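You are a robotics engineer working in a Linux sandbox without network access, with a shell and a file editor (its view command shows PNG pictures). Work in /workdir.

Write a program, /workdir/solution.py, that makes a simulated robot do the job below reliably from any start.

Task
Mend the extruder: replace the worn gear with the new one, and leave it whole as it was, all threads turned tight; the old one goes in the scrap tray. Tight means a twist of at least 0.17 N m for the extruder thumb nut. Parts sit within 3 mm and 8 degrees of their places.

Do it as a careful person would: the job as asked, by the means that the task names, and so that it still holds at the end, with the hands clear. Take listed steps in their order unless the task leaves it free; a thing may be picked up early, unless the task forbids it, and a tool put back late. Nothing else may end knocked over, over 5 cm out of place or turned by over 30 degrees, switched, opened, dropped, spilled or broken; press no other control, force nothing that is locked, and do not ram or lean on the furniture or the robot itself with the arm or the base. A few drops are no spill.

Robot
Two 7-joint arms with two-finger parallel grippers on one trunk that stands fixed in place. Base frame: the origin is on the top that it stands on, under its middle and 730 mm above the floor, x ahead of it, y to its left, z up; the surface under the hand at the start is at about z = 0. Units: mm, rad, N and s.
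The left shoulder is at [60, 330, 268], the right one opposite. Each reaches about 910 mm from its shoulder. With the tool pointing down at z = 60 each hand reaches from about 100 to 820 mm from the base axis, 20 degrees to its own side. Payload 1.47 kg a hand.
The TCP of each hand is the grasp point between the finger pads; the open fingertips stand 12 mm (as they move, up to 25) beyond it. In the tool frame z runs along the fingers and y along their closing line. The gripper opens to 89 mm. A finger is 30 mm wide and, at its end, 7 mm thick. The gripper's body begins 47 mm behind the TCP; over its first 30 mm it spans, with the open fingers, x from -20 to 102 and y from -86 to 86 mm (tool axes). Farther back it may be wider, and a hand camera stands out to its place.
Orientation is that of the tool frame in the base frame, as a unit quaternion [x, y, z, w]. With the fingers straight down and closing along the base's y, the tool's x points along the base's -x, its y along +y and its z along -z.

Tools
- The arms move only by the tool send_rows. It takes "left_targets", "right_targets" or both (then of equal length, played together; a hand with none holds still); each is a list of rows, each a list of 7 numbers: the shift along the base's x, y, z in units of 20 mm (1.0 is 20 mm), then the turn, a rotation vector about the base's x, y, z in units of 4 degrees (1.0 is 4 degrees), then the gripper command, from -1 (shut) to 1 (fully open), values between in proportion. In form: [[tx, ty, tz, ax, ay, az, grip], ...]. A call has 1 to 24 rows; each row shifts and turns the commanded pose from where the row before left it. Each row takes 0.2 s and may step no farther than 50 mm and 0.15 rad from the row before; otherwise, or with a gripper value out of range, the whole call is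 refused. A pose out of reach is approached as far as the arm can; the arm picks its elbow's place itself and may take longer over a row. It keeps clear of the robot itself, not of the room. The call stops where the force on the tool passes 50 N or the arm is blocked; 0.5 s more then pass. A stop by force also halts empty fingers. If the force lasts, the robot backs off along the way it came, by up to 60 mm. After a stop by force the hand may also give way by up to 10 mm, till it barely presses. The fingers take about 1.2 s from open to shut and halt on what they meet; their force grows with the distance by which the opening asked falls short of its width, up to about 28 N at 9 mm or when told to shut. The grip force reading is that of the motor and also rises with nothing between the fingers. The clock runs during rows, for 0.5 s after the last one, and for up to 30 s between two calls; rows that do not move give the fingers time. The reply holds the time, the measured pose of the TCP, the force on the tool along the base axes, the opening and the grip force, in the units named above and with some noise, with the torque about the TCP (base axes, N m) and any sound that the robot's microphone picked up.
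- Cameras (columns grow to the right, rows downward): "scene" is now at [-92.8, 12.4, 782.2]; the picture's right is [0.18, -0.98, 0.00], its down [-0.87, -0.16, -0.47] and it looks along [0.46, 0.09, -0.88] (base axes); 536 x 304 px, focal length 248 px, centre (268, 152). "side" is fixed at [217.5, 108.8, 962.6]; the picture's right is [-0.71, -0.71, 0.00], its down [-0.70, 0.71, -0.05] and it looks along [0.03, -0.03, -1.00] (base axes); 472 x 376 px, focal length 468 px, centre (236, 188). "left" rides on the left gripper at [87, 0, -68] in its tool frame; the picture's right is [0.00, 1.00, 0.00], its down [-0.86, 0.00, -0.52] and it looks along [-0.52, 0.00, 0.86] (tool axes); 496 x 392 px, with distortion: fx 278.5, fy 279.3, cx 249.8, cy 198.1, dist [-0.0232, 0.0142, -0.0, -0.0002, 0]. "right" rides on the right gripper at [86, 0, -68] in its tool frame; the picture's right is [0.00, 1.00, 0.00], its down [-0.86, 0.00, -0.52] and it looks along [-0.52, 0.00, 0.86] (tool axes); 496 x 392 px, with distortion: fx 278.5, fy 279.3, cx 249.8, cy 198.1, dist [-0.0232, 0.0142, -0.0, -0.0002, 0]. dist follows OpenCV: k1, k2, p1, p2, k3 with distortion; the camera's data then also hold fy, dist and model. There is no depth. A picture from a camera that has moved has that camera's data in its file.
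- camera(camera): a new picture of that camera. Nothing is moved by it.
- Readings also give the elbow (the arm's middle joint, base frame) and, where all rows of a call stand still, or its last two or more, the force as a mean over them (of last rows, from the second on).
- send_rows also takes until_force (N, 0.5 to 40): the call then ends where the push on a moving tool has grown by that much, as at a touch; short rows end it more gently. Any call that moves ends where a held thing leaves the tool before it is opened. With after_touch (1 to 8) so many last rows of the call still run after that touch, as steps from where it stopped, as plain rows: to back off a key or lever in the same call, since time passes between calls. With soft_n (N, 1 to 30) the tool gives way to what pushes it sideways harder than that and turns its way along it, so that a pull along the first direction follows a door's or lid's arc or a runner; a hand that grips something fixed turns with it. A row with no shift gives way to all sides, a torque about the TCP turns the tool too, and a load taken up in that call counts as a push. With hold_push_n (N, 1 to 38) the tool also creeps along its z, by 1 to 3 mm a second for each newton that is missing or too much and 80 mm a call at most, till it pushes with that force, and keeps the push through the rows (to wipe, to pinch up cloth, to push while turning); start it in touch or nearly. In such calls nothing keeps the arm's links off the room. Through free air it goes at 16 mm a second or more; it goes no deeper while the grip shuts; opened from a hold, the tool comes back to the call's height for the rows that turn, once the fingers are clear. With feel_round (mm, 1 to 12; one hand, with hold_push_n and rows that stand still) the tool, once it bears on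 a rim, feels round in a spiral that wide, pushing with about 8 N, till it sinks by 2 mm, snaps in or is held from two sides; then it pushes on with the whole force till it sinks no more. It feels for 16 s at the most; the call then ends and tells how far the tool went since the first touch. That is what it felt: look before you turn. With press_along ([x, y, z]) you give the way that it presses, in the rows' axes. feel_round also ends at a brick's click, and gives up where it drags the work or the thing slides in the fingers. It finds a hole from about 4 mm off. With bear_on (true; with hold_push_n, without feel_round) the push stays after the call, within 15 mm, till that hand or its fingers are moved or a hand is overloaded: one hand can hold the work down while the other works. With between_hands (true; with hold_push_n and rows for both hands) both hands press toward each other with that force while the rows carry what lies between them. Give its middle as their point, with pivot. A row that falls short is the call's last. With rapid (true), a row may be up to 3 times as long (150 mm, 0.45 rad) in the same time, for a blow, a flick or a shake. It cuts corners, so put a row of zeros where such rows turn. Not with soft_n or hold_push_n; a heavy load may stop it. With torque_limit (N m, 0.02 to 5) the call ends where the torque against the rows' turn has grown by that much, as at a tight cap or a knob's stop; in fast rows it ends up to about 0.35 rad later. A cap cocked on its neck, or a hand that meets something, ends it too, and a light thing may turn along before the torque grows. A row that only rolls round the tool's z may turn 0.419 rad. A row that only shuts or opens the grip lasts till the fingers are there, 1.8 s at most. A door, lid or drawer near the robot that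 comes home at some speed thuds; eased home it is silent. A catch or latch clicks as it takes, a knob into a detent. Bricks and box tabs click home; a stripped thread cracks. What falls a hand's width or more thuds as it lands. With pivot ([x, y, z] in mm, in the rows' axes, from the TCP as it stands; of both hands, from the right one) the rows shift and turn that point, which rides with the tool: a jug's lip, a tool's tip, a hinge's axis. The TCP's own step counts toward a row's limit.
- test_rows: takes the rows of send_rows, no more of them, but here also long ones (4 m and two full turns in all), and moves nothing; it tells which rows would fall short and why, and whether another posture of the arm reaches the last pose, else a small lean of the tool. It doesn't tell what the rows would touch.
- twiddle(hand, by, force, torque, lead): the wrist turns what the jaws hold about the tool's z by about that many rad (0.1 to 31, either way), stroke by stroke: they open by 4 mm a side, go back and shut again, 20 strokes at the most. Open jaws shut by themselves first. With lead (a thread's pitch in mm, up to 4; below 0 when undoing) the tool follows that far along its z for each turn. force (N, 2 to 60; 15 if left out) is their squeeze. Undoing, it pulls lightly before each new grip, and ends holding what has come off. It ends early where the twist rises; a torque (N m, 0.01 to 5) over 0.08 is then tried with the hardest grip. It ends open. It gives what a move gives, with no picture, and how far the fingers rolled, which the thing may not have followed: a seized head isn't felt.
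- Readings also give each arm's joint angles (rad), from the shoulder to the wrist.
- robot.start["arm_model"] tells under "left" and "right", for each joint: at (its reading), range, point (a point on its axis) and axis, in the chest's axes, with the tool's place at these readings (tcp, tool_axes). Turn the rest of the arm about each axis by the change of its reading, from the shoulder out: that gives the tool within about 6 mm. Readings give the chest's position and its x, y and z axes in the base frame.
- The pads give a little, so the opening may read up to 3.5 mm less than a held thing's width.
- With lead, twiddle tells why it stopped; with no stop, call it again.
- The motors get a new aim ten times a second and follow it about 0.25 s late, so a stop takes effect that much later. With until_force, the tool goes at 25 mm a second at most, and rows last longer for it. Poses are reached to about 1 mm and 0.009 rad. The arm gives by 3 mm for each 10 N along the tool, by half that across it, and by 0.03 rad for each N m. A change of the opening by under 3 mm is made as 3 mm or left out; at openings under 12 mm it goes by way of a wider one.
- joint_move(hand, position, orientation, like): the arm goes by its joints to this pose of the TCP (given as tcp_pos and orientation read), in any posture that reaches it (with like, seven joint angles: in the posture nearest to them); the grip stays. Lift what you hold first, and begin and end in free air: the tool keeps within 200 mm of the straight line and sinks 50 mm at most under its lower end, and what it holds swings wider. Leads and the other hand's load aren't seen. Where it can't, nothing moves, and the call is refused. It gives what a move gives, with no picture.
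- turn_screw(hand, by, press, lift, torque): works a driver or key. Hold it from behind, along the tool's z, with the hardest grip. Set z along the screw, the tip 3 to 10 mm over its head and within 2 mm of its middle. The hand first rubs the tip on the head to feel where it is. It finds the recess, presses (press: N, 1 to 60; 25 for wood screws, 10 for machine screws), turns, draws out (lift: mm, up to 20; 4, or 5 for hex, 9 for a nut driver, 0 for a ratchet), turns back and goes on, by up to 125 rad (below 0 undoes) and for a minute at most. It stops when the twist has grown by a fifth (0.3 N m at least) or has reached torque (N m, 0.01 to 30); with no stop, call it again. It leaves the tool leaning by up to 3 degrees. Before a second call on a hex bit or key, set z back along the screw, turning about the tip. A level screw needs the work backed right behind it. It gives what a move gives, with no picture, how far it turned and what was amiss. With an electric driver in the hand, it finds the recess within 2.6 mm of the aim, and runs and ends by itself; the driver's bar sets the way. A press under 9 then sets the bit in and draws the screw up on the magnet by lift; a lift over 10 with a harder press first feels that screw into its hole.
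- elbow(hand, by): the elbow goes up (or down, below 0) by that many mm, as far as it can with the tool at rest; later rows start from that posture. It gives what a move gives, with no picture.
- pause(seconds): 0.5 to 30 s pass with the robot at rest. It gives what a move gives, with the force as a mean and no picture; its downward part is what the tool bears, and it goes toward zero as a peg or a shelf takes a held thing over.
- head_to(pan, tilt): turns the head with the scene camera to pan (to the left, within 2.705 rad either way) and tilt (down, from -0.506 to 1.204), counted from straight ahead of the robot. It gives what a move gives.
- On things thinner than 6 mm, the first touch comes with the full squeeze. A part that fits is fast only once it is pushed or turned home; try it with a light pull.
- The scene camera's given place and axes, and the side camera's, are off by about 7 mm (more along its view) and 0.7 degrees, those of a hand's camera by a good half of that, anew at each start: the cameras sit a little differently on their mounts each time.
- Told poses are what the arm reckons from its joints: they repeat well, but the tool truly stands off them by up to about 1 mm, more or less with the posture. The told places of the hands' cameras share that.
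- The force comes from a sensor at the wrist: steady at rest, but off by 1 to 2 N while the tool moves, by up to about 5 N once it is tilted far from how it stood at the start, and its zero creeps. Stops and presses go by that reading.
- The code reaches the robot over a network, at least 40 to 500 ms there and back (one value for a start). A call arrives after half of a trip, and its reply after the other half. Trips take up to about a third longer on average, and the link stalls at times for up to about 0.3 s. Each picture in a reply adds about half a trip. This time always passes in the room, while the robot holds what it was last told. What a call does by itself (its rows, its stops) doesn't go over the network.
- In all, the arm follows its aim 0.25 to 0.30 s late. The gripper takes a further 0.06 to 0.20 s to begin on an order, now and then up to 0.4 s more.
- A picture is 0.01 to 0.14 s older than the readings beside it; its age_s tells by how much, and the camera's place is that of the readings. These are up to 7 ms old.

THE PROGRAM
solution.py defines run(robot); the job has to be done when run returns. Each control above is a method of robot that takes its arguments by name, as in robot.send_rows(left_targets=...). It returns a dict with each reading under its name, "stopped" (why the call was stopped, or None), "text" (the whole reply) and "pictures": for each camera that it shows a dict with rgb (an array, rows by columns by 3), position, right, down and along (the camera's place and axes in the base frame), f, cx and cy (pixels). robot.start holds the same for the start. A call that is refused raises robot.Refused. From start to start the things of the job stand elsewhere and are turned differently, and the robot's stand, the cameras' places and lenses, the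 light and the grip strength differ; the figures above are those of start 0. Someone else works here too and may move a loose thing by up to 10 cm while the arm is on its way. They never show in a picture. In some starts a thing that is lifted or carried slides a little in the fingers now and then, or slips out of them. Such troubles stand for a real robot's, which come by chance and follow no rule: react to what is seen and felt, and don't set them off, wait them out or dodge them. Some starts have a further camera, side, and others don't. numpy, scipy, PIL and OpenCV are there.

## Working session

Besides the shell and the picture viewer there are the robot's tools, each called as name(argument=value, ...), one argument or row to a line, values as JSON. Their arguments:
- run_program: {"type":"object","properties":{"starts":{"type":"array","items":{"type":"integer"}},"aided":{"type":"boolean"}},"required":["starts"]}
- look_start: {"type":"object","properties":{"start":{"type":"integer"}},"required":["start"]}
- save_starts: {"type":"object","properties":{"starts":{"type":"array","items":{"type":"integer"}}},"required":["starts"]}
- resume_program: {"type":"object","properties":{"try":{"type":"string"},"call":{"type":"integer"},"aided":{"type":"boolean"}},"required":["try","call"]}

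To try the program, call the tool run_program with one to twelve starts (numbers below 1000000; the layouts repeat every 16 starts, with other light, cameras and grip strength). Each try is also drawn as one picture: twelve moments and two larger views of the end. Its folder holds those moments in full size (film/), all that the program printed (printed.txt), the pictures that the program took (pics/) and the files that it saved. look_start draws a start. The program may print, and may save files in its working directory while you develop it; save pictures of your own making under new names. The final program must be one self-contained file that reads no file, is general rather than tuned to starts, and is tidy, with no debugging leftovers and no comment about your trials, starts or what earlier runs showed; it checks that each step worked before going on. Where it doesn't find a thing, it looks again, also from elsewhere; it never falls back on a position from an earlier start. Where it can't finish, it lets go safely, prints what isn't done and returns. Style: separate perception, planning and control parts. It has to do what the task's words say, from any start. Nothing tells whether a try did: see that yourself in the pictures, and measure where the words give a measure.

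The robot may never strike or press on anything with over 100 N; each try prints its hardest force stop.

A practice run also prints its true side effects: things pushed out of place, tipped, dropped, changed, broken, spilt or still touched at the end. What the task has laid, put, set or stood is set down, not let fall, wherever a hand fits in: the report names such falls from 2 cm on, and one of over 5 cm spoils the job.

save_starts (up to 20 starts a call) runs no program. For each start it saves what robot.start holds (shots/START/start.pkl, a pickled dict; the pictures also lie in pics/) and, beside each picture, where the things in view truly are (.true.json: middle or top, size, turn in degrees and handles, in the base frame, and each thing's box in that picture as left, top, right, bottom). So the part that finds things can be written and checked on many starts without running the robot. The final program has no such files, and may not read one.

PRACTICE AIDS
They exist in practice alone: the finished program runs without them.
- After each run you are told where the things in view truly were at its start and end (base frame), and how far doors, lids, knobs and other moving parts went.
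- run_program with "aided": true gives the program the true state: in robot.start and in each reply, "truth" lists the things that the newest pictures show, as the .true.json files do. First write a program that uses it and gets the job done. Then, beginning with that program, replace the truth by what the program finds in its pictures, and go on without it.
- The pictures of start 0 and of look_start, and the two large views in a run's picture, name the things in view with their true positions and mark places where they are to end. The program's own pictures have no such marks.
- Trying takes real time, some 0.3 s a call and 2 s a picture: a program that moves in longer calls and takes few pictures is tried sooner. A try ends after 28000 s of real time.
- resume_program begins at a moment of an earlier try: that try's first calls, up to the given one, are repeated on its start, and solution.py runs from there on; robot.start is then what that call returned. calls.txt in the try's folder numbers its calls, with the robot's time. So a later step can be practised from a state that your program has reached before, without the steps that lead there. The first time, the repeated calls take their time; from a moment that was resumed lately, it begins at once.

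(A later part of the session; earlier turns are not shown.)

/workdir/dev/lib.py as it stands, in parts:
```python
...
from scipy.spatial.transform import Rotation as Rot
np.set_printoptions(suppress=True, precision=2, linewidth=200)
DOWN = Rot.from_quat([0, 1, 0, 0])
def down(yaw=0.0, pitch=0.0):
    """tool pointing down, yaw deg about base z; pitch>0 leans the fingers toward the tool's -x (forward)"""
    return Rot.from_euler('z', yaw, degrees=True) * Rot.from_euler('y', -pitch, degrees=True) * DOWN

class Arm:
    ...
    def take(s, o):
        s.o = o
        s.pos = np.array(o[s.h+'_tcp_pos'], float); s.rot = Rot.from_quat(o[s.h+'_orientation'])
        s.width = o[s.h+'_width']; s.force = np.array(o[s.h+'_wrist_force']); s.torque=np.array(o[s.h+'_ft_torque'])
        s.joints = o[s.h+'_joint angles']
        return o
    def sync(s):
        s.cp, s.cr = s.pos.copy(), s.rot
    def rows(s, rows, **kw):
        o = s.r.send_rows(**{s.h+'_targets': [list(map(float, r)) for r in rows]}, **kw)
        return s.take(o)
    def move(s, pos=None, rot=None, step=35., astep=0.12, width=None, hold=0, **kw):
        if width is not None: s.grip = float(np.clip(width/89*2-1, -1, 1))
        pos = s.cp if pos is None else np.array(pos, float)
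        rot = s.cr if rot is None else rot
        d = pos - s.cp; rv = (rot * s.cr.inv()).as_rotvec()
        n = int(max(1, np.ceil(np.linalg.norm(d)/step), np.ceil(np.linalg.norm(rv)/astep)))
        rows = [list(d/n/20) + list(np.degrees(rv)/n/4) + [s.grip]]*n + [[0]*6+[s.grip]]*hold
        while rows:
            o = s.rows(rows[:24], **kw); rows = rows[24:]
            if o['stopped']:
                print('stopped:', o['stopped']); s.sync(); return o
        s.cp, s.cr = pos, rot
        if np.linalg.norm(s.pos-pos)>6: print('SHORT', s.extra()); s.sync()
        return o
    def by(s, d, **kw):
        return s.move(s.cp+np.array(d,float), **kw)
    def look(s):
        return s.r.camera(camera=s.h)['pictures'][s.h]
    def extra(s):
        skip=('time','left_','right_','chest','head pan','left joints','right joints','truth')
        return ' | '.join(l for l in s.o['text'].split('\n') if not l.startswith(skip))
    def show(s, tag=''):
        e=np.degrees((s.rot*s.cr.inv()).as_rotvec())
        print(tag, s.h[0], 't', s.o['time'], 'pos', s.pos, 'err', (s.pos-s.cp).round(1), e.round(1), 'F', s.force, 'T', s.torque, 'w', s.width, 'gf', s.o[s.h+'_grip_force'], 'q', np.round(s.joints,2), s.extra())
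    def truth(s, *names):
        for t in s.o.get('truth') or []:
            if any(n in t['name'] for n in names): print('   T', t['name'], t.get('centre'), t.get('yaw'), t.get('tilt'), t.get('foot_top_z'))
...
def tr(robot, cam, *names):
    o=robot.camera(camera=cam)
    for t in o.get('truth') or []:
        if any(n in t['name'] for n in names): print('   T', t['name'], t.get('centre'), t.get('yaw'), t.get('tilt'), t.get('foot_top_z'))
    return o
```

```bash
cd /workdir; cut -c1-200 runs/005_start0/printed.txt | sed 's/ q \[.*\]//' | head -32
```

```text
stopped: stopped in row 22 (right hand): the force on the tool changed by as much as was asked; the commanded pose now lies on the row's line, as far along as the tool got
tip89 r t 12.3 pos [400.1  30.8  12.5] err [0. 0. 0.] [0. 0. 0.] F [ 0.3 -0.1  0.1] T [0.   0.04 0.01] w 88.8 gf 0.0 stopped in row 22 (right hand): the f
stopped: stopped in row 13 (right hand): the force on the tool changed by as much as was asked; the commanded pose now lies on the row's line, as far along as the tool got
tip60 r t 16.8 pos [400.   29.6  21.1] err [0. 0. 0.] [0. 0. 0.] F [ 0.2 -0.1  0.3] T [-0.01  0.04 -0.01] w 59.9 gf 0.0 stopped in row 13 (right hand): th
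stopped: stopped in row 11 (right hand): the force on the tool changed by as much as was asked; the commanded pose now lies on the row's line, as far along as the tool got
tip45 r t 20.9 pos [399.7  30.1  23.7] err [0. 0. 0.] [0. 0. 0.] F [ 0.4 -0.1  0.2] T [-0.01  0.06  0.01] w 44.8 gf 0.0 stopped in row 11 (right hand): th
stopped: stopped in row 10 (right hand): the force on the tool changed by as much as was asked; the commanded pose now lies on the row's line, as far along as the tool got
tip34 r t 24.7 pos [400.5  29.6  24.8] err [0. 0. 0.] [0. 0. 0.] F [-0.1 -0.3  0.1] T [0.03 0.   0.  ] w 34.0 gf 0.1 stopped in row 10 (right hand): the f
stopped: stopped in row 10 (right hand): the force on the tool changed by as much as was asked; the commanded pose now lies on the row's line, as far along as the tool got
tip25 r t 28.5 pos [400.   30.9  25.4] err [0. 0. 0.] [0. 0. 0.] F [ 0.3 -0.6  0. ] T [0.06 0.05 0.  ] w 24.8 gf 0.0 stopped in row 10 (right hand): the f
stopped: stopped in row 9 (right hand): the force on the tool changed by as much as was asked; the commanded pose now lies on the row's line, as far along as the tool got
tip18 r t 32.2 pos [399.9  29.3  25.3] err [0. 0. 0.] [0. 0. 0.] F [ 0.  -0.1  0.2] T [-0.01  0.02  0.01] w 18.1 gf 0.1 stopped in row 9 (right hand): the
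stopped: stopped in row 10 (right hand): the force on the tool changed by as much as was asked; the commanded pose now lies on the row's line, as far along as the tool got
tip0 r t 36.0 pos [399.9  30.7  24.5] err [0. 0. 0.] [0. 0. 0.] F [ 0.2 -0.4  0.4] T [0.06 0.03 0.  ] w 0.0 gf 22.5 stopped in row 10 (right hand): the fo
 r t 40.5 pos [279.1 126.1 115.8] err [ 0.1 -0.9 -0.2] [0. 0. 0.] F [ 0.3 -0.1 -0.4] T [0.   0.05 0.01] w 38.1 gf 0.0 
shut r t 41.9 pos [279.  125.9 115.7] err [ 0.  -1.1 -0.3] [-0.1  0.1  0. ] F [-0.5 -0.6  0. ] T [0.02 0.06 0.01] w 24.8 gf 28.6 
pull r t 43.2 pos [279.  125.9 115.7] err [ 0.  -1.1 -1.8] [0.  0.2 0. ] F [ 0.8  1.6 -5.6] T [0.03 0.06 0.01] w 24.8 gf 27.8 
   T extruder motor [279.0, 127.0, 50.0] -90.0 0 [0.0, 99.0]
   T shaft spinner [279.0, 127.0, 98.0] -90.0 0 [90.0, 105.0]
pull r t 44.4 pos [279.  125.9 115.7] err [ 0.  -1.1 -3.3] [0.  0.2 0. ] F [ 1.3  2.3 -8. ] T [0.06 0.04 0.01] w 24.8 gf 28.1 
   T extruder motor [279.0, 127.0, 50.0] -90.0 0 [0.0, 99.0]
   T shaft spinner [279.0, 127.0, 98.0] -90.0 0 [90.0, 105.0]
pull r t 45.5 pos [278.4 124.9 115.8] err [-0.6 -2.1 -4.7] [-0.2  0.2  0. ] F [  1.2  -0.9 -12.4] T [-0.04  0.03  0.02] w 24.8 gf 27.5 
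   T extruder motor [278.0, 126.0, 50.0] -90.0 0 [0.0, 99.0]
   T shaft spinner [278.0, 126.0, 98.0] -90.0 0 [90.0, 105.0]
pull r t 46.7 pos [278.7 125.6 122.7] err [-0.3 -1.4  0.7] [-0.2  0.2  0. ] F [-2.2 -6.8 -2.6] T [-0.13  0.1   0.  ] w 24.8 gf 27.9 heard: pop
   T extruder motor [278.0, 126.0, 50.0] -90.0 0 [0.0, 99.0]
   T shaft spinner [278.0, 127.0, 105.0] -90.0 0 [97.0, 112.0]
pull r t 47.9 pos [278.9 126.5 123.8] err [-0.1 -0.5  0.3] [0. 0. 0.] F [ 0.3 -0.1 -0.4] T [0.01 0.03 0.  ] w 24.8 gf 28.0 
   T extruder motor [278.0, 126.0, 50.0] -90.0 0 [0.0, 99.0]
   T shaft spinner [279.0, 128.0, 106.0] -90.0 0 [98.0, 113.0]
pull r t 49.1 pos [278.6 126.4 125.4] err [-0.4 -0.6  0.4] [0. 0. 0.] F [ 0.3 -0.4 -0.4] T [0.06 0.04 0.  ] w 24.8 gf 27.9 
```

```bash
cd /workdir; tail -3 runs/005_start0/calls.txt; python3 - <<'EOF'
s=open('dev/lib.py').read()
s=s.replace("np.set_printoptions","import builtins\n_log=open('log.txt','w')\ndef print(*a,**k): builtins.print(*a,**k,file=_log); _log.flush()\nnp.set_printoptions")
s=s.replace("print('stopped:', o['stopped']); s.sync()","print('stopped:', o['stopped'][:90]); s.sync()")
s=s.replace("'q', np.round(s.joints,2), s.extra())","s.extra().replace('the commanded pose now lies on the row\\'s line, as far along as the tool got',''))")
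s+='''
def setdown(A, xy, ztcp, w):
    A.move([A.cp[0],A.cp[1],max(A.cp[2],160)]); A.move([xy[0],xy[1],160]); A.move([xy[0],xy[1],ztcp+8])
    A.move([xy[0],xy[1],ztcp-6],step=1.5,until_force=2); A.show('down'); A.move(width=w); A.move([xy[0],xy[1],160])
'''
open('dev/lib.py','w').write(s)
EOF
cat > dev/e1.py <<'EOF'
def run(robot):
    L, R = Arm(robot, 'left'), Arm(robot, 'right')
    setdown(R,[390,60],25.5,40); R.look(); R.truth('spinner')
    R.move([279,90.5,160],down(-90)); R.look(); R.move([279,90.5,116.5],step=10); R.show()
    for i in range(6):
        R.take(robot.twiddle(hand='right',by=-6.28,lead=-1.0)); R.sync(); R.show('tw'); tr(robot,'right','nut','motor')
        if R.o['right_grip_force']>5: break
EOF
cat dev/lib.py dev/e1.py > solution.py
```

```text
29 51.5 s send_rows
30 52.2 s send_rows
31 52.3 s camera
```

resume_program(
  try="runs/005_start0",
  call=30,
  aided=true,
)

```text
start 0: the program ran to its end; ended at 289 s after 22 calls; force stops 0; side effects: ex nut1 is still touched; picture: runs/006_start0/film.png
truly, at the start (base frame, mm): extruder motor middle [279.0, 127.0, 50.0], turned -90.0 degrees; new gear middle [335.0, -52.0, 19.0], turned 71.0 degrees; extruder cover middle [279.0, 127.0, 84.0], turned -90.0 degrees; extruder thumb nut middle [279.0, 163.0, 94.0], turned -90.0 degrees; extruder thumb nut middle [279.0, 91.0, 94.0], turned -90.0 degrees; shaft spinner middle [279.0, 127.0, 98.0], turned -90.0 degrees; scrap top [402.0, -144.0, 13.0], turned -68.0 degrees; fixings kit board middle [298.0, 378.0, 10.0], turned -90.0 degrees; scrap tray middle [402.0, -144.0, 20.0], turned -68.0 degrees; spares kit board middle [318.0, -123.0, 9.0], turned -90.0 degrees; extruder leaflet middle [579.0, 127.0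, 133.0], turned -90.0 degrees; orange cloth middle [299.0, 609.0, 13.0], its own corners [[205.0, 715.0, 1.0], [213.0, 515.0, 1.0], [399.0, 520.0, 1.0], [372.0, 700.0, 8.0]], 40% lying open; teal t-shirt middle [317.0, -378.0, 42.0], its own corners (two of the hem, then the upper outer ends) [[222.0, -388.0, 2.0], [338.0, -365.0, 1.0], [222.0, -452.0, 10.0], [240.0, -314.0, 3.0]], the middle of its top edge [401.0, -430.0, 10.0], 11% lying open; red parts tray middle [827.0, 502.0, 143.0], turned -135.0 degrees
truly, at the end (base frame, mm): extruder motor middle [278.0, 126.0, 50.0], turned -91.0 degrees; new gear middle [335.0, -52.0, 19.0], turned 71.0 degrees; extruder cover middle [278.0, 126.0, 84.0], turned -91.0 degrees; extruder thumb nut middle [279.0, 162.0, 94.0], turned -91.0 degrees; extruder thumb nut middle [277.0, 90.0, 105.0], turned -79.0 degrees; shaft spinner middle [390.0, 62.0, 8.0], turned -90.0 degrees; scrap top [402.0, -144.0, 13.0], turned -68.0 degrees; spares kit board middle [318.0, -123.0, 9.0], turned -90.0 degrees; scrap tray middle [402.0, -144.0, 20.0], turned -68.0 degrees; extruder leaflet middle [579.0, 127.0, 133.0], turned -90.0 degrees; fixings kit board middle [298.0, 378.0, 10.0], turned -90.0 degrees; orange cloth middle [299.0, 609.0, 13.0], its own corners [[205.0, 715.0, 1.0], [213.0, 515.0, 1.0], [399.0, 520.0, 1.0], [372.0, 700.0, 8.0]], 40% lying open
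```

```bash
cd /workdir; D=$(ls -d runs/* | tail -1); echo $D; ls $D; cat $D/log.txt
```

```text
runs/006_start0
calls.txt
film
film.png
log.txt
pics
printed.txt
solution.py
stopped: stopped in row 8 (right hand): the force on the tool changed by as much as was asked; the 
down r t 58.2 pos [390.1  60.7  25.6] err [0. 0. 0.] [0. 0. 0.] F [ 0.4  0.  -0.1] T [0.01 0.05 0.  ] w 24.8 gf 27.8 stopped in row 8 (right hand): the force on the tool changed by as much as was asked; 
   T shaft spinner [390.0, 62.0, 8.0] -90.0 0 [0.0, 15.0]
 r t 63.9 pos [278.8  89.9 116.6] err [-0.2 -0.6  0.1] [-0.1  0.1 -0. ] F [ 0.1 -0.2 -0.5] T [0.03 0.01 0.  ] w 40.0 gf 0.0 
tw r t 108.2 pos [278.4  89.9 117.3] err [0. 0. 0.] [0. 0. 0.] F [ 0.4 -0.1  0. ] T [0.   0.04 0.  ] w 37.7 gf 0.2 fingers rolled: -6.283 | strokes: 5
   T extruder motor [278.0, 126.0, 50.0] -91.0 0 [0.0, 99.0]
   T extruder thumb nut [279.0, 162.0, 94.0] -91.0 0 [88.0, 101.0]
   T extruder thumb nut [278.0, 90.0, 95.0] -90.0 0 [89.0, 102.0]
tw r t 145.0 pos [278.6  89.8 117.8] err [0. 0. 0.] [0. 0. 0.] F [ 0.7  0.  -0.5] T [-0.01  0.11  0.  ] w 37.7 gf 0.0 fingers rolled: -6.283 | strokes: 4
   T extruder motor [278.0, 126.0, 50.0] -91.0 0 [0.0, 99.0]
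   T extruder thumb nut [279.0, 162.0, 94.0] -91.0 0 [88.0, 101.0]
   T extruder thumb nut [278.0, 90.0, 96.0] -90.0 0 [90.0, 103.0]
tw r t 181.6 pos [278.8  89.9 118.1] err [0. 0. 0.] [0. 0. 0.] F [ 0.5 -0.4 -0.3] T [0.06 0.08 0.  ] w 37.7 gf 0.1 fingers rolled: -6.283 | strokes: 4
   T extruder motor [278.0, 126.0, 50.0] -91.0 0 [0.0, 99.0]
   T extruder thumb nut [279.0, 162.0, 94.0] -91.0 0 [88.0, 101.0]
   T extruder thumb nut [278.0, 90.0, 97.0] -89.0 0 [91.0, 104.0]
tw r t 217.8 pos [278.8  89.9 118.9] err [0. 0. 0.] [0. 0. 0.] F [ 0.5  0.2 -0.6] T [-0.02  0.07  0.01] w 37.7 gf 0.1 fingers rolled: -6.283 | strokes: 4
   T extruder motor [278.0, 126.0, 50.0] -91.0 0 [0.0, 99.0]
   T extruder thumb nut [279.0, 162.0, 94.0] -91.0 0 [88.0, 101.0]
   T extruder thumb nut [278.0, 90.0, 98.0] -86.0 0 [92.0, 105.0]
tw r t 254.3 pos [278.7  88.9 120.2] err [0. 0. 0.] [0. 0. 0.] F [ 0.6  0.1 -0.6] T [-0.02  0.09  0.  ] w 37.7 gf 0.1 fingers rolled: -6.283 | strokes: 4
   T extruder motor [278.0, 126.0, 50.0] -91.0 0 [0.0, 99.0]
   T extruder thumb nut [279.0, 162.0, 94.0] -91.0 0 [88.0, 101.0]
   T extruder thumb nut [278.0, 90.0, 99.0] -84.0 0 [93.0, 106.0]
tw r t 288.7 pos [278.5  89.8 125.7] err [0. 0. 0.] [0. 0. 0.] F [ 0.8  0.2 -1. ] T [-0.03  0.12  0.  ] w 24.4 gf 27.6 fingers rolled: -6.283 | strokes: 4 | stopped: it has come off its thread and is still held
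   T extruder motor [278.0, 126.0, 50.0] -91.0 0 [0.0, 99.0]
   T extruder thumb nut [279.0, 162.0, 94.0] -91.0 0 [88.0, 101.0]
   T extruder thumb nut [277.0, 90.0, 105.0] -79.0 0 [98.0, 112.0]
```

```bash
cd /workdir; tail -3 runs/006_start0/calls.txt; ls -la --time-style=full-iso runs/006_start0 runs/006_start0/pics | cut -c30-; cat > dev/e1.py <<'EOF'
def run(robot):
    import time
    L, R = Arm(robot, 'left'), Arm(robot, 'right')
    R.grip=-1
    R.by([0,0,25]); R.look()
    setdown(R,[390,110],28,40); R.look(); R.truth('nut')
    R.move([279,162,160],down(-90)); R.look(); R.move([279,162,116.5],step=10); R.show()
    t=time.time()
    for i in range(3):
        R.take(robot.twiddle(hand='right',by=-31,lead=-1.0)); R.sync(); R.show('tw'); R.truth('nut','motor'); print(time.time()-t)
        if R.o['right_grip_force']>5: break
    R.grip=-1
    R.by([0,0,25]); R.look()
    setdown(R,[390,160],28,50); R.look(); R.truth('nut')
    R.move([278,126,160],down(-90.5)); R.look(); R.move([278,126,104],step=10); R.show(); R.look()
    R.move(width=0); R.show('shut'); R.look()
    for i in range(5):
        R.by([0,0,4],hold=2); R.show('pull'); R.truth('cover')
    R.by([0,0,30]); R.look(); R.show()
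EOF
cat dev/lib.py dev/e1.py > solution.py
```

```text
50 254.4 s camera
51 288.7 s twiddle
52 288.7 s camera


096 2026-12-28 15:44:30.472798841 +0000 .
096 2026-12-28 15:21:52.940749225 +0000 ..
001 1970-01-01 00:00:00.000000000 +0000 calls.txt
096 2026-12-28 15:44:30.468798841 +0000 film
033 1970-01-01 00:00:00.000000000 +0000 film.png
627 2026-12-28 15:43:24.084796415 +0000 log.txt
096 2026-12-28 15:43:24.077935499 +0000 pics
  0 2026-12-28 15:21:53.444253497 +0000 printed.txt
094 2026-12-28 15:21:52.943388166 +0000 solution.py



96 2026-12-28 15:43:24.077935499 +0000 .
96 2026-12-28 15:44:30.472798841 +0000 ..
73 1970-01-01 00:00:00.000000000 +0000 048_right.json
85 1970-01-01 00:00:00.000000000 +0000 048_right.png
74 1970-01-01 00:00:00.000000000 +0000 050_right.json
44 1970-01-01 00:00:00.000000000 +0000 050_right.png
74 1970-01-01 00:00:00.000000000 +0000 055_right.json
32 1970-01-01 00:00:00.000000000 +0000 055_right.png
76 1970-01-01 00:00:00.000000000 +0000 058_right.json
56 1970-01-01 00:00:00.000000000 +0000 058_right.png
74 1970-01-01 00:00:00.000000000 +0000 061_right.json
17 1970-01-01 00:00:00.000000000 +0000 061_right.png
75 1970-01-01 00:00:00.000000000 +0000 064_right.json
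44 1970-01-01 00:00:00.000000000 +0000 064_right.png
74 1970-01-01 00:00:00.000000000 +0000 067_right.json
55 1970-01-01 00:00:00.000000000 +0000 067_right.png
73 1970-01-01 00:00:00.000000000 +0000 070_right.json
90 1970-01-01 00:00:00.000000000 +0000 070_right.png
```

```bash
cd /workdir; cat >> dev/lib.py <<'EOF'
def both(L, lp, lr, R, rp, rr, step=45., astep=0.14):
    n=1; D=[]
    for A,p,r in ((L,lp,lr),(R,rp,rr)):
        d=np.array(p,float)-A.cp; rv=(r*A.cr.inv()).as_rotvec(); D.append((A,d,rv))
        n=int(max(n,np.ceil(np.linalg.norm(d)/step),np.ceil(np.linalg.norm(rv)/astep)))
    kw={A.h+'_targets':[[float(x) for x in list(d/n/20)+list(np.degrees(rv)/n/4)+[A.grip]]]*n for A,d,rv in D}
    o=L.r.send_rows(**kw)
    for A,p,r in ((L,lp,lr),(R,rp,rr)):
        A.take(o); A.cp,A.cr=np.array(p,float),r
        if np.linalg.norm(A.pos-A.cp)>5: print('SHORT',A.extra()); A.sync()
def roll(A, ang, dz=0., rate=0.415, **kw):
    """ang about base z (rad)"""
    n=int(np.ceil(abs(ang)/rate))
    o=A.rows([[0,0,dz/n/20,0,0,np.degrees(ang)/n/4,A.grip]]*n, **kw)
    A.cr=Rot.from_rotvec([0,0,ang])*A.cr; A.cp=A.cp+[0,0,dz]
    if o['stopped'] or (A.rot*A.cr.inv()).magnitude()>0.06: print('roll stop',A.extra()[:200]); A.sync()
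    return o
def thing(o,name):
    return [t for t in o['truth'] if t['name']==name]
EOF
cat > dev/e1.py <<'EOF'
def run(robot):
    L, R = Arm(robot, 'left'), Arm(robot, 'right')
    m=thing(robot.start,'extruder motor')[0]; c=np.array(m['centre'][:2]); psi=m['yaw']
    log=[]
    def shot():
        o=robot.camera(camera='right'); log.append((R.o|{'pictures':None},o)); return o
    both(L,[300,600,330],down(30),R,[c[0],c[1],230],down(-30)); R.show(); print(R.joints,L.joints,L.o['left_elbow']); o=shot()
    t=thing(o,'extruder motor')
    if t: m=t[0]; c=np.array(m['centre'][:2]); psi=m['yaw']
    roll(R,np.radians(-180)); R.show(); print(R.joints); shot()
    R.move([c[0],c[1],145],width=38); R.show(); shot()
    roll(R,np.radians(180)); R.show(); shot()
    roll(R,np.radians(psi+30)); R.show(); print(R.joints); o=shot()
    t=thing(o,'extruder motor')
    if t: m=t[0]; c=np.array(m['centre'][:2]); psi=m['yaw']
    R.move([c[0],c[1],118],down(psi),step=15); R.move(width=0); R.show('shut')
    for i in range(6):
        R.by([0,0,3 if i==0 else 0.8]); print('pull',R.pos[2],R.force,R.extra())
        if 'pop' in R.extra(): break
    R.by([0,0,20]); R.show(); shot()
    pickle.dump(log,open('log.pkl','wb'))
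EOF
cat dev/lib.py dev/e1.py > solution.py
```

```text
(no output)
```

run_program(
  starts=[6,12,14,15],
  aided=true,
)

```text
start 6: the program ran to its end; ended at 22 s after 20 calls; force stops 0; side effects: ex spinner is still touched; picture: runs/007_start6/film.png
truly, at the start (base frame, mm): extruder motor middle [151.0, 51.0, 50.0], turned -73.0 degrees; new gear middle [244.0, -21.0, 19.0], turned 26.0 degrees; extruder cover middle [151.0, 51.0, 84.0], turned -73.0 degrees; extruder thumb nut middle [140.0, 85.0, 94.0], turned -73.0 degrees; extruder thumb nut middle [161.0, 16.0, 94.0], turned -73.0 degrees; shaft spinner middle [151.0, 51.0, 98.0], turned -73.0 degrees; scrap top [313.0, -82.0, 13.0], turned -48.0 degrees; extruder leaflet middle [607.0, 123.0, 133.0], turned -108.0 degrees; fixings kit board middle [315.0, 355.0, 10.0], turned -91.0 degrees; scrap tray middle [313.0, -82.0, 20.0], turned -48.0 degrees; spares kit board middle [318.0, -123.0, 9.0], turned -90.0 degrees; teal t-shirt middle [317.0, -378.0, 42.0], its own corners (two of the hem, then the upper outer ends) [[222.0, -388.0, 2.0], [338.0, -365.0, 1.0], [222.0, -452.0, 10.0], [240.0, -314.0, 3.0]], the middle of its top edge [401.0, -430.0, 10.0], 11% lying open
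truly, at the end (base frame, mm): extruder motor middle [151.0, 50.0, 76.0], turned -73.0 degrees; new gear middle [244.0, -21.0, 19.0], turned 26.0 degrees; extruder cover middle [151.0, 50.0, 110.0], turned -73.0 degrees; extruder thumb nut middle [141.0, 85.0, 121.0], turned -73.0 degrees; extruder thumb nut middle [162.0, 16.0, 121.0], turned -73.0 degrees; shaft spinner middle [151.0, 50.0, 124.0], turned -73.0 degrees; scrap top [313.0, -82.0, 13.0], turned -48.0 degrees; scrap tray middle [313.0, -82.0, 20.0], turned -48.0 degrees; spares kit board middle [318.0, -123.0, 9.0], turned -90.0 degrees; orange cloth middle [299.0, 609.0, 13.0], its own corners [[205.0, 715.0, 1.0], [213.0, 515.0, 1.0], [399.0, 520.0, 1.0], [372.0, 700.0, 8.0]], 40% lying open; fixings kit board middle [315.0, 355.0, 10.0], turned -91.0 degrees

start 12: the program ran to its end; ended at 17 s after 18 calls; force stops 0; side effects: ex spinner is still touched; picture: runs/007_start12/film.png
truly, at the start (base frame, mm): extruder motor middle [279.0, 127.0, 50.0], turned -90.0 degrees; new gear middle [203.0, 1.0, 10.0], turned 116.0 degrees; extruder cover middle [279.0, 127.0, 84.0], turned -90.0 degrees; extruder thumb nut middle [279.0, 163.0, 94.0], turned -90.0 degrees; extruder thumb nut middle [279.0, 91.0, 94.0], turned -90.0 degrees; shaft spinner middle [279.0, 127.0, 98.0], turned -90.0 degrees; scrap top [421.0, -125.0, 11.0], turned 101.0 degrees; scrap tray middle [422.0, -125.0, 17.0], turned 101.0 degrees; extruder leaflet middle [579.0, 127.0, 133.0], turned -90.0 degrees; spares kit board middle [318.0, -123.0, 9.0], turned -90.0 degrees; fixings kit board middle [298.0, 378.0, 10.0], turned -90.0 degrees; teal t-shirt middle [317.0, -378.0, 42.0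], its own corners (two of the hem, then the upper outer ends) [[222.0, -388.0, 2.0], [338.0, -365.0, 1.0], [222.0, -452.0, 10.0], [240.0, -314.0, 3.0]], the middle of its top edge [401.0, -430.0, 10.0], 11% lying open
truly, at the end (base frame, mm): extruder motor middle [279.0, 127.0, 50.0], turned -90.0 degrees; new gear middle [203.0, 1.0, 10.0], turned 116.0 degrees; extruder cover middle [279.0, 127.0, 84.0], turned -90.0 degrees; extruder thumb nut middle [279.0, 163.0, 94.0], turned -90.0 degrees; extruder thumb nut middle [278.0, 91.0, 94.0], turned -90.0 degrees; shaft spinner middle [279.0, 128.0, 123.0], turned -90.0 degrees; scrap top [421.0, -125.0, 11.0], turned 101.0 degrees; fixings kit board middle [298.0, 378.0, 10.0], turned -90.0 degrees; spares kit board middle [318.0, -123.0, 9.0], turned -90.0 degrees; extruder leaflet middle [579.0, 127.0, 133.0], turned -90.0 degrees; orange cloth middle [299.0, 609.0, 13.0], its own corners [[205.0, 715.0, 1.0], [213.0, 515.0, 1.0], [399.0, 520.0, 1.0], [372.0, 700.0, 8.0]], 40% lying open; scrap tray middle [422.0, -125.0, 17.0], turned 101.0 degrees

start 14: the program ran to its end; ended at 29 s after 18 calls; force stops 0; side effects: ex spinner is still touched; picture: runs/007_start14/film.png
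truly, at the start (base frame, mm): extruder motor middle [188.0, 143.0, 50.0], turned -139.0 degrees; new gear middle [200.0, -38.0, 10.0], turned -44.0 degrees; extruder cover middle [188.0, 143.0, 84.0], turned -139.0 degrees; extruder thumb nut middle [215.0, 167.0, 94.0], turned -139.0 degrees; extruder thumb nut middle [161.0, 120.0, 94.0], turned -139.0 degrees; shaft spinner middle [188.0, 143.0, 98.0], turned -139.0 degrees; scrap top [342.0, -109.0, 13.0], turned 57.0 degrees; extruder leaflet middle [598.0, 145.0, 133.0], turned -74.0 degrees; scrap tray middle [342.0, -109.0, 20.0], turned 57.0 degrees; spares kit board middle [318.0, -123.0, 9.0], turned -90.0 degrees; fixings kit board middle [298.0, 378.0, 10.0], turned -90.0 degrees; orange cloth middle [299.0, 609.0, 13.0], its own corners [[205.0, 715.0, 1.0], [213.0, 515.0, 1.0], [399.0, 520.0, 1.0], [372.0, 700.0, 8.0]], 40% lying open
truly, at the end (base frame, mm): extruder motor middle [188.0, 143.0, 50.0], turned -139.0 degrees; new gear middle [200.0, -38.0, 10.0], turned -44.0 degrees; extruder cover middle [188.0, 143.0, 84.0], turned -139.0 degrees; extruder thumb nut middle [215.0, 167.0, 94.0], turned -139.0 degrees; extruder thumb nut middle [161.0, 119.0, 94.0], turned -139.0 degrees; shaft spinner middle [188.0, 143.0, 123.0], turned -138.0 degrees; scrap top [342.0, -109.0, 13.0], turned 57.0 degrees; fixings kit board middle [298.0, 378.0, 10.0], turned -90.0 degrees; orange cloth middle [299.0, 609.0, 13.0], its own corners [[205.0, 715.0, 1.0], [213.0, 515.0, 1.0], [399.0, 520.0, 1.0], [372.0, 700.0, 8.0]], 40% lying open; scrap tray middle [342.0, -109.0, 20.0], turned 57.0 degrees; spares kit board middle [318.0, -123.0, 9.0], turned -90.0 degrees; extruder leaflet middle [598.0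, 145.0, 133.0], turned -74.0 degrees

start 15: the program ran to its end; ended at 18 s after 18 calls; force stops 0; side effects: ex spinner is still touched; picture: runs/007_start15/film.png
truly, at the start (base frame, mm): extruder motor middle [157.0, 77.0, 50.0], turned -47.0 degrees; new gear middle [401.0, -71.0, 19.0], turned 75.0 degrees; extruder cover middle [157.0, 77.0, 84.0], turned -47.0 degrees; extruder thumb nut middle [133.0, 103.0, 94.0], turned -47.0 degrees; extruder thumb nut middle [182.0, 50.0, 94.0], turned -47.0 degrees; shaft spinner middle [157.0, 77.0, 98.0], turned -47.0 degrees; scrap top [337.0, -142.0, 13.0], turned 38.0 degrees; scrap tray middle [337.0, -142.0, 20.0], turned 38.0 degrees; spares kit board middle [318.0, -123.0, 9.0], turned -90.0 degrees; fixings kit board middle [286.0, 262.0, 10.0], turned -92.0 degrees; extruder leaflet middle [625.0, 88.0, 133.0], turned -90.0 degrees; teal t-shirt middle [317.0, -378.0, 42.0], its own corners (two of the hem, then the upper outer ends) [[222.0, -388.0, 2.0], [338.0, -365.0, 1.0], [222.0, -452.0, 10.0], [240.0, -314.0, 3.0]], the middle of its top edge [401.0, -430.0, 10.0], 11% lying open
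truly, at the end (base frame, mm): extruder motor middle [157.0, 76.0, 50.0], turned -47.0 degrees; new gear middle [401.0, -71.0, 19.0], turned 75.0 degrees; extruder cover middle [157.0, 76.0, 84.0], turned -47.0 degrees; extruder thumb nut middle [133.0, 102.0, 94.0], turned -47.0 degrees; extruder thumb nut middle [181.0, 49.0, 94.0], turned -47.0 degrees; shaft spinner middle [158.0, 77.0, 123.0], turned -47.0 degrees; scrap top [337.0, -142.0, 13.0], turned 38.0 degrees; fixings kit board middle [286.0, 262.0, 10.0], turned -92.0 degrees; spares kit board middle [318.0, -123.0, 9.0], turned -90.0 degrees; scrap tray middle [337.0, -142.0, 20.0], turned 38.0 degrees; orange cloth middle [299.0, 609.0, 13.0], its own corners [[205.0, 715.0, 1.0], [213.0, 515.0, 1.0], [399.0, 520.0, 1.0], [372.0, 700.0, 8.0]], 40% lying open
```

```bash
cd /workdir; for r in $(ls -d runs/* | tail -4); do echo $r $(stat -c %y $r/solution.py | cut -c12-19) $(stat -c %y $r/log.txt | cut -c12-19) $(stat -c %y $r | cut -c12-19) $(tail -1 $r/calls.txt); grep -v '^ r t' $r/log.txt | cut -c1-250; done
```

```text
runs/007_start12 16:10:44 16:11:50 16:13:04 18 17.2 s camera
[0.792, 0.129, 0.349, 1.888, -0.047, 1.129, -1.459] [0.456, -0.799, -0.876, 2.1, -0.583, 1.614, -2.892] [-90.0, 447.9, 497.0]
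[0.922, 0.126, 0.213, 1.888, -0.03, 1.131, 1.67]
[0.747, 0.234, 0.398, 2.021, -0.112, 0.908, -0.363]
shut r t 13.0 pos [279.1 126.8 118.4] err [ 0.1 -0.2  0.4] [-0.1  0.1  0.2] F [-1.1 -0.4  0.3] T [0.01 0.   0.01] w 24.8 gf 28.1 
pull 118.4 [ 0.9  2.9 -6.3] 
pull 118.4 [ 1.3  4.  -8.2] 
pull 118.4 [ 1.2  3.9 -8.3] 
pull 123.9 [ 0.  -0.4 -0.2] heard: pop
runs/007_start14 16:10:45 16:12:37 16:13:56 18 28.1 s camera
[0.602, 0.093, 0.731, 1.951, -0.072, 1.126, -1.255] [-1.154, -0.414, 0.25, 2.138, 0.098, 1.407, 2.724] [42.9, 260.1, 557.0]
roll stop right hand out of reach, approached as far as the arm can: row 1 (row 1: the arm would meet the other arm; short by 0.0 mm and 0.384 rad)
[0.6, 0.091, 0.731, 1.953, -0.068, 1.124, -1.262]
roll stop right hand out of reach, approached as far as the arm can: row 7 (row 7: joint 7 at its end (1 is at the shoulder); short by 0.0 mm and 0.157 rad)
[0.159, 1.576, 1.892, 1.972, -1.449, 1.871, -1.155]
shut r t 21.5 pos [187.7 143.3 117.3] err [-0.3  0.3 -0.7] [-0.2 -0.1  0.1] F [-1.1  1.5  0.4] T [ 0.01  0.02 -0.02] w 24.8 gf 28.0 
pull 117.3 [-0.4  1.9 -4. ] 
pull 117.3 [-1.9  2.1 -7.3] 
pull 117.3 [-0.2  2.3 -9.9] 
pull 124.9 [-0.8 -1.1  2.1] heard: pop
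runs/007_start15 16:10:45 16:11:50 16:13:03 18 18.0 s camera
[0.962, -0.176, 0.354, 2.213, 0.068, 1.1, -1.342] [0.433, -0.777, -0.867, 2.101, -0.562, 1.599, -2.904] [-88.1, 442.0, 500.9]
[0.637, -0.216, 0.653, 2.217, 0.148, 1.101, 1.738]
[0.747, -0.065, 0.586, 2.356, 0.047, 0.843, -1.018]
shut r t 13.7 pos [157.   77.5 118.2] err [0.  0.5 0.2] [-0.2  0.1  0.1] F [-0.8 -1.  -0.1] T [-0.02  0.    0.  ] w 24.9 gf 28.2 
pull 118.3 [ 0.7  2.8 -7.3] 
pull 118.3 [ 0.6  3.4 -9.2] 
pull 118.3 [ 0.6  3.4 -9.3] 
pull 122.8 [-2.  -1.9 -0.8] heard: pop
runs/007_start6 16:10:45 16:12:18 16:14:14 20 21.8 s camera
[0.698, -0.314, 0.586, 2.302, 0.192, 1.112, -1.442] [0.426, -0.766, -0.862, 2.101, -0.557, 1.599, -2.909] [-85.8, 439.7, 503.0]
[0.119, -0.586, 1.044, 2.279, 0.534, 1.232, 1.41]
[0.442, -0.222, 0.881, 2.445, 0.227, 0.853, -0.705]
shut r t 14.4 pos [150.9  51.5 118.1] err [-0.1  0.5  0.1] [-0.2 -0.   0.2] F [-0.1 -0.5  0.6] T [ 0.05 -0.02  0.  ] w 24.9 gf 27.5 
pull 118.1 [ 1.2  3.3 -7.8] 
pull 118.1 [ 1.1  3.1 -9.6] 
pull 118.1 [ 1.3  3.2 -9.4] 
pull 118.3 [ -0.1  -1.  -12. ] 
pull 119.3 [  0.4   0.  -14.9] 
pull 119.4 [  0.3  -0.2 -14.8] 
```

```bash
cd /workdir; cat > dev/lib2.py <<'EOF'
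import numpy as np, cv2, pickle, builtins
from scipy.spatial.transform import Rotation as Rot
_log=open('log.txt','w')
def print(*a,**k): builtins.print(*a,**k,file=_log); _log.flush()
np.set_printoptions(suppress=True, precision=2, linewidth=200)
DOWN = Rot.from_quat([0, 1, 0, 0])
SHOTS=[]
class H:
    def __init__(s, robot, hand):
        s.r, s.h = robot, hand
        s.take(robot.start); s.p=s.pos.copy(); s.yaw=s.myaw(-s.q[6]*57.3-115 if hand=='right' else s.q[6]*57.3-157)
        s.w = s.width if s.gf<3 else 0
    def myaw(s, near):
        x=s.rot.apply([-1,0,0]); y=np.degrees(np.arctan2(x[1],x[0])); return near+(y-near+180)%360-180
    def take(s, o):
        s.o=o; h=s.h
        s.pos=np.array(o[h+'_tcp_pos'],float); s.rot=Rot.from_quat(o[h+'_orientation']); s.width=o[h+'_width']; s.gf=o[h+'_grip_force']
        s.F=np.array(o[h+'_wrist_force']); s.T=np.array(o[h+'_ft_torque']); s.q=o[h+'_joint angles']; return o
    def row(s,d=(0,0,0),a=0.): return [d[0]/20,d[1]/20,d[2]/20,0,0,a/4,float(np.clip(s.w/44.5-1,-1,1))]
    def send(s, rows, **kw):
        rows=[list(map(float,r)) for r in rows]; A=np.array(rows); d=A[:,:3].sum(0)*20; a=A[:,5].sum()*4
        o=s.take(s.r.send_rows(**{s.h+'_targets':rows},**kw))
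        if o['stopped']:
            n=np.linalg.norm(d)
            if n>0: s.p=s.p+d/n*np.dot(s.pos-s.p,d/n)
            s.yaw=s.myaw(s.yaw+a/2) if a else s.yaw
        else: s.p=s.p+d; s.yaw+=a
        if 'out of reach' in o['text']: print('SHORT',s.extra()); s.p=s.pos.copy(); s.yaw=s.myaw(s.yaw-a/2)
        return o
    def line(s,p=None,yaw=None,step=45.,frm=None):
        p0,y0=frm or (s.p,s.yaw)
        d=np.zeros(3) if p is None else np.array(p,float)-p0; a=0. if yaw is None else yaw-y0
        n=int(max(1,np.ceil(np.linalg.norm(d)/step),np.ceil(abs(a)/8.4)))
        return [s.row(d/n,a/n)]*n
    def go(s,p=None,yaw=None,step=45.,w=None,hold=0,**kw):
        if w is not None: s.w=w
        rows=s.line(p,yaw,step)+[s.row()]*hold
        while rows:
            o=s.send(rows[:24],**kw); rows=rows[24:]
            if o['stopped']: break
        return o
    def z(s,z,**kw): return s.go([s.p[0],s.p[1],z],**kw)
    def rollrows(s,a,dz=0.,rate=23.9):
        n=int(max(1,np.ceil(abs(a)/rate))); return [s.row((0,0,dz/n),a/n)]*n
    def roll(s,a,dz=0.,rate=23.9,**kw): return s.send(s.rollrows(a,dz,rate),**kw)
    def over(s,xy,yaw,z=150,w=None):
        if w is not None: s.w=w
        rows=[]; p,y=s.p.copy(),s.yaw
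        if p[2]<z-1: q=np.array([p[0],p[1],z]); rows+=s.line(q); p=q
        q=np.array([xy[0],xy[1],z]); n=int(max(1,np.ceil(np.linalg.norm(q-p)/45)))
        a=float(np.clip(yaw-y,-8.4*n,8.4*n)); rows+=s.line(q,y+a,frm=(p,y))
        if abs(yaw-y-a)>0.01: rows+=s.rollrows(yaw-y-a)
        while rows: s.send(rows[:24]); rows=rows[24:]
    def look(s,tag=''):
        o=s.r.camera(camera=s.h); s.seen=o.get('truth')
        SHOTS.append(dict(tag=tag,pos=s.pos,quat=s.rot.as_quat(),width=s.width,q=s.q,pic=o['pictures'][s.h],truth=o.get('truth')))
        return o
    def extra(s):
        skip=('time','left_','right_','chest','head pan','left joints','right joints','truth')
        return ' | '.join(l for l in s.o['text'].split('\n') if not l.startswith(skip)).replace("the commanded pose now lies on the row's line, as far along as the tool got",'').replace('the force on the tool changed by as much as was asked','touch').replace(' (right hand)','')[:260]
    def show(s,tag='',*names):
        t=''
        for th in s.o.get('truth') or []:
            if any(n in th['name'] for n in names): t+=' <%s %s %s t%s>'%(th['name'].split()[-1],[int(v) for v in th['centre']],int(th['yaw']),th['tilt'])
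        print(tag,'t',s.o['time'],s.pos,'e',(s.pos-s.p).round(1),'y%.0f'%s.yaw,'q7 %.2f'%s.q[6],'F',s.F,'T',s.T,'w',s.width,s.extra(),t)
    def find(s,name,near=None):
        T=[t for t in (s.seen or []) if name in t['name']]
        if near is not None: T.sort(key=lambda t:np.linalg.norm(np.array(t['centre'][:2])-near[:2]))
        return np.array(T[0]['centre']),T[0]['yaw']
def finish():
    pickle.dump(SHOTS,open('shots.pkl','wb'))
EOF
cat > dev/e2.py <<'EOF'
def setdown(R,xy,z,w,yaw=-90):
    R.over(xy,yaw); R.z(z+6); R.z(z-5,step=2,until_force=2); R.show('down'); R.go(w=w); R.z(z+35); R.look('parked')
def pull(R,name):
    for i in range(8):
        R.z(R.p[2]+(3 if i==0 else 1.0)); R.show('pull',name)
        if 'pop' in R.extra() or (i>0 and R.F[2]>-1.5): break
def unscrew(R,xy):
    R.over(xy,R.yaw,z=140,w=36); R.roll(np.degrees(R.q[6]-2.5)); R.z(117.5); R.show('at nut')
    for k in range(9):
        R.w=0
        if k==0:
            R.send([R.row()]+R.rollrows(30,0.08,5)); R.show('loosen','motor'); R.roll(270,0.75)
        else: R.send([R.row()]+R.rollrows(300,0.83))
        R.show('un%d'%k,'motor','nut')
        if k>=5:
            R.z(R.p[2]+3,step=1.5,until_force=4); R.show('try')
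            if not R.o['stopped']: break
        R.w=34; R.send([R.row()]+R.rollrows(-300))
    R.z(150); R.look('held nut')
def screw(R,xy):
    R.over(xy,R.yaw,z=140); R.roll(np.degrees(R.q[6]+2.5)); R.look('nut over stud'); R.z(131); R.z(118,step=1,until_force=3); R.show('touch','nut','motor')
    R.z(R.p[2]-1.2); R.show('press','nut')
    for k in range(9):
        R.w=0
        if k<5: R.send([R.row()]+R.rollrows(-300,-0.83),torque_limit=0.1)
        else:
            R.send([R.row()]); 
            for j in range(2):
                R.send(R.rollrows(-150,-0.41,8),torque_limit=0.2)
                if R.o['stopped']: break
        R.show('on%d'%k,'motor','nut')
        if R.o['stopped']: break
        R.w=34; R.send([R.row()]+R.rollrows(300))
    for j in range(6):
        R.roll(-1); R.show('tighten','motor')
        if abs(R.T[2])>0.22: break
    R.go(w=38); R.z(150); R.look('nut on')
def run(robot):
    try: job(robot)
    finally: finish()
def job(robot):
    L,R=H(robot,'left'),H(robot,'right')
    L.go([300,650,330],-45); print(L.q,L.o['left_elbow'])
    R.seen=robot.start['truth']; c,psi=R.find('motor')
    R.over(c,psi,z=200,w=38); R.look('ext'); c,psi=R.find('motor')
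    R.over(c,psi); R.look('ext'); R.z(118); R.go(w=0); pull(R,'spinner'); R.z(150); R.look('held spinner')
    setdown(R,[400,40],28,38)
    ax=np.array([np.cos(np.radians(psi)),np.sin(np.radians(psi)),0])
    for sgn,y in ((1,85),(-1,130)):
        R.over(c,psi); R.look('ext'); n,_=R.find('nut',c+sgn*36*ax); unscrew(R,n); setdown(R,[400,y],29.5,38)
    R.over(c,psi,w=48); R.look('ext'); c,psi=R.find('cover'); R.over(c,psi); R.z(106.5); R.go(w=0); R.show('cover'); R.look('grip cover')
    R.z(116,step=3,until_force=8); R.show('lift','cover'); R.z(150); R.look('held cover'); setdown(R,[400,210],26.5,48)
    R.over(c,psi,w=30); R.look('open'); c,psi=R.find('motor'); R.over(c,psi); R.z(110); R.look('open'); R.z(94,step=4,until_force=4); R.show('at gear'); R.go(w=0); R.show('gear')
    pull(R,'worn'); R.z(150,step=10); R.show('off','worn','motor'); R.look('held worn')
    R.seen=robot.start['truth']; t,ty=R.find('scrap tray'); g,_=R.find('new gear')
    R.over(t,-90); R.look('tray'); t,ty=R.find('scrap tray'); setdown(R,t,49,28)
    R.over(g,-90,z=100,w=32); R.look('gear'); g,_=R.find('new gear'); R.over(g,-90,z=100); R.z(g[2]+50); R.look('gear'); R.z(g[2]+26); R.go(w=0); R.show('new gear')
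    R.over(c,psi); R.look('held gear'); c,psi=R.find('motor'); R.over(c,psi); R.z(140); R.show('above','new','motor'); R.z(85,step=2.5,until_force=4); R.show('touch','new','motor'); R.look('gear touch')
    if R.pos[2]>125:
        R.send([R.row()]*3,hold_push_n=8,feel_round=4); R.p=R.pos.copy(); R.show('feel','new','motor')
    for i in range(3):
        R.z(85,step=2.5,until_force=10); R.show('push','new','motor')
    R.go(w=30); R.z(150); R.look('gear on')
    R.over([400,210],-90,w=48); R.look('parked'); p,py=R.find('cover'); R.over(p,py); R.z(26.5); R.go(w=0); R.show('cover')
    R.over(c,psi); R.look('held cover'); c,psi=R.find('motor'); R.over(c,psi); R.z(130); R.z(100,step=2,until_force=4); R.show('touch','cover','motor'); R.look('cover touch')
    if R.pos[2]>110:
        R.send([R.row()]*3,hold_push_n=8,feel_round=4); R.p=R.pos.copy(); R.show('feel','cover','motor')
    R.z(100,step=2,until_force=8); R.show('push','cover','motor'); R.go(w=48); R.z(150); R.look('cover on')
    for sgn,y in ((1,85),(-1,130)):
        c,psi=R.find('motor'); ax=np.array([np.cos(np.radians(psi)),np.sin(np.radians(psi)),0])
        R.over([400,y],-90,w=38); R.z(65); R.look('parked'); p,_=R.find('nut',np.array([400,y])); R.go([p[0],p[1],29.5]); R.go(w=0); R.show('nut')
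        screw(R,c+sgn*36*ax)
    c,psi=R.find('motor')
    R.over([400,40],-90,w=38); R.z(65); R.look('parked'); p,_=R.find('spinner'); R.go([p[0],p[1],28]); R.go(w=0); R.show('spinner')
    R.over(c,psi); R.look('held spinner'); R.z(132); R.z(110,step=1.5,until_force=4); R.show('touch','spinner','motor')
    for i in range(3):
        R.z(105,step=1.5,until_force=10+8*i); R.show('push','spinner','motor')
    R.go(w=38); R.z(200); R.look('done')
EOF
cat dev/lib2.py dev/e2.py > solution.py
```

```text
(no output)
```

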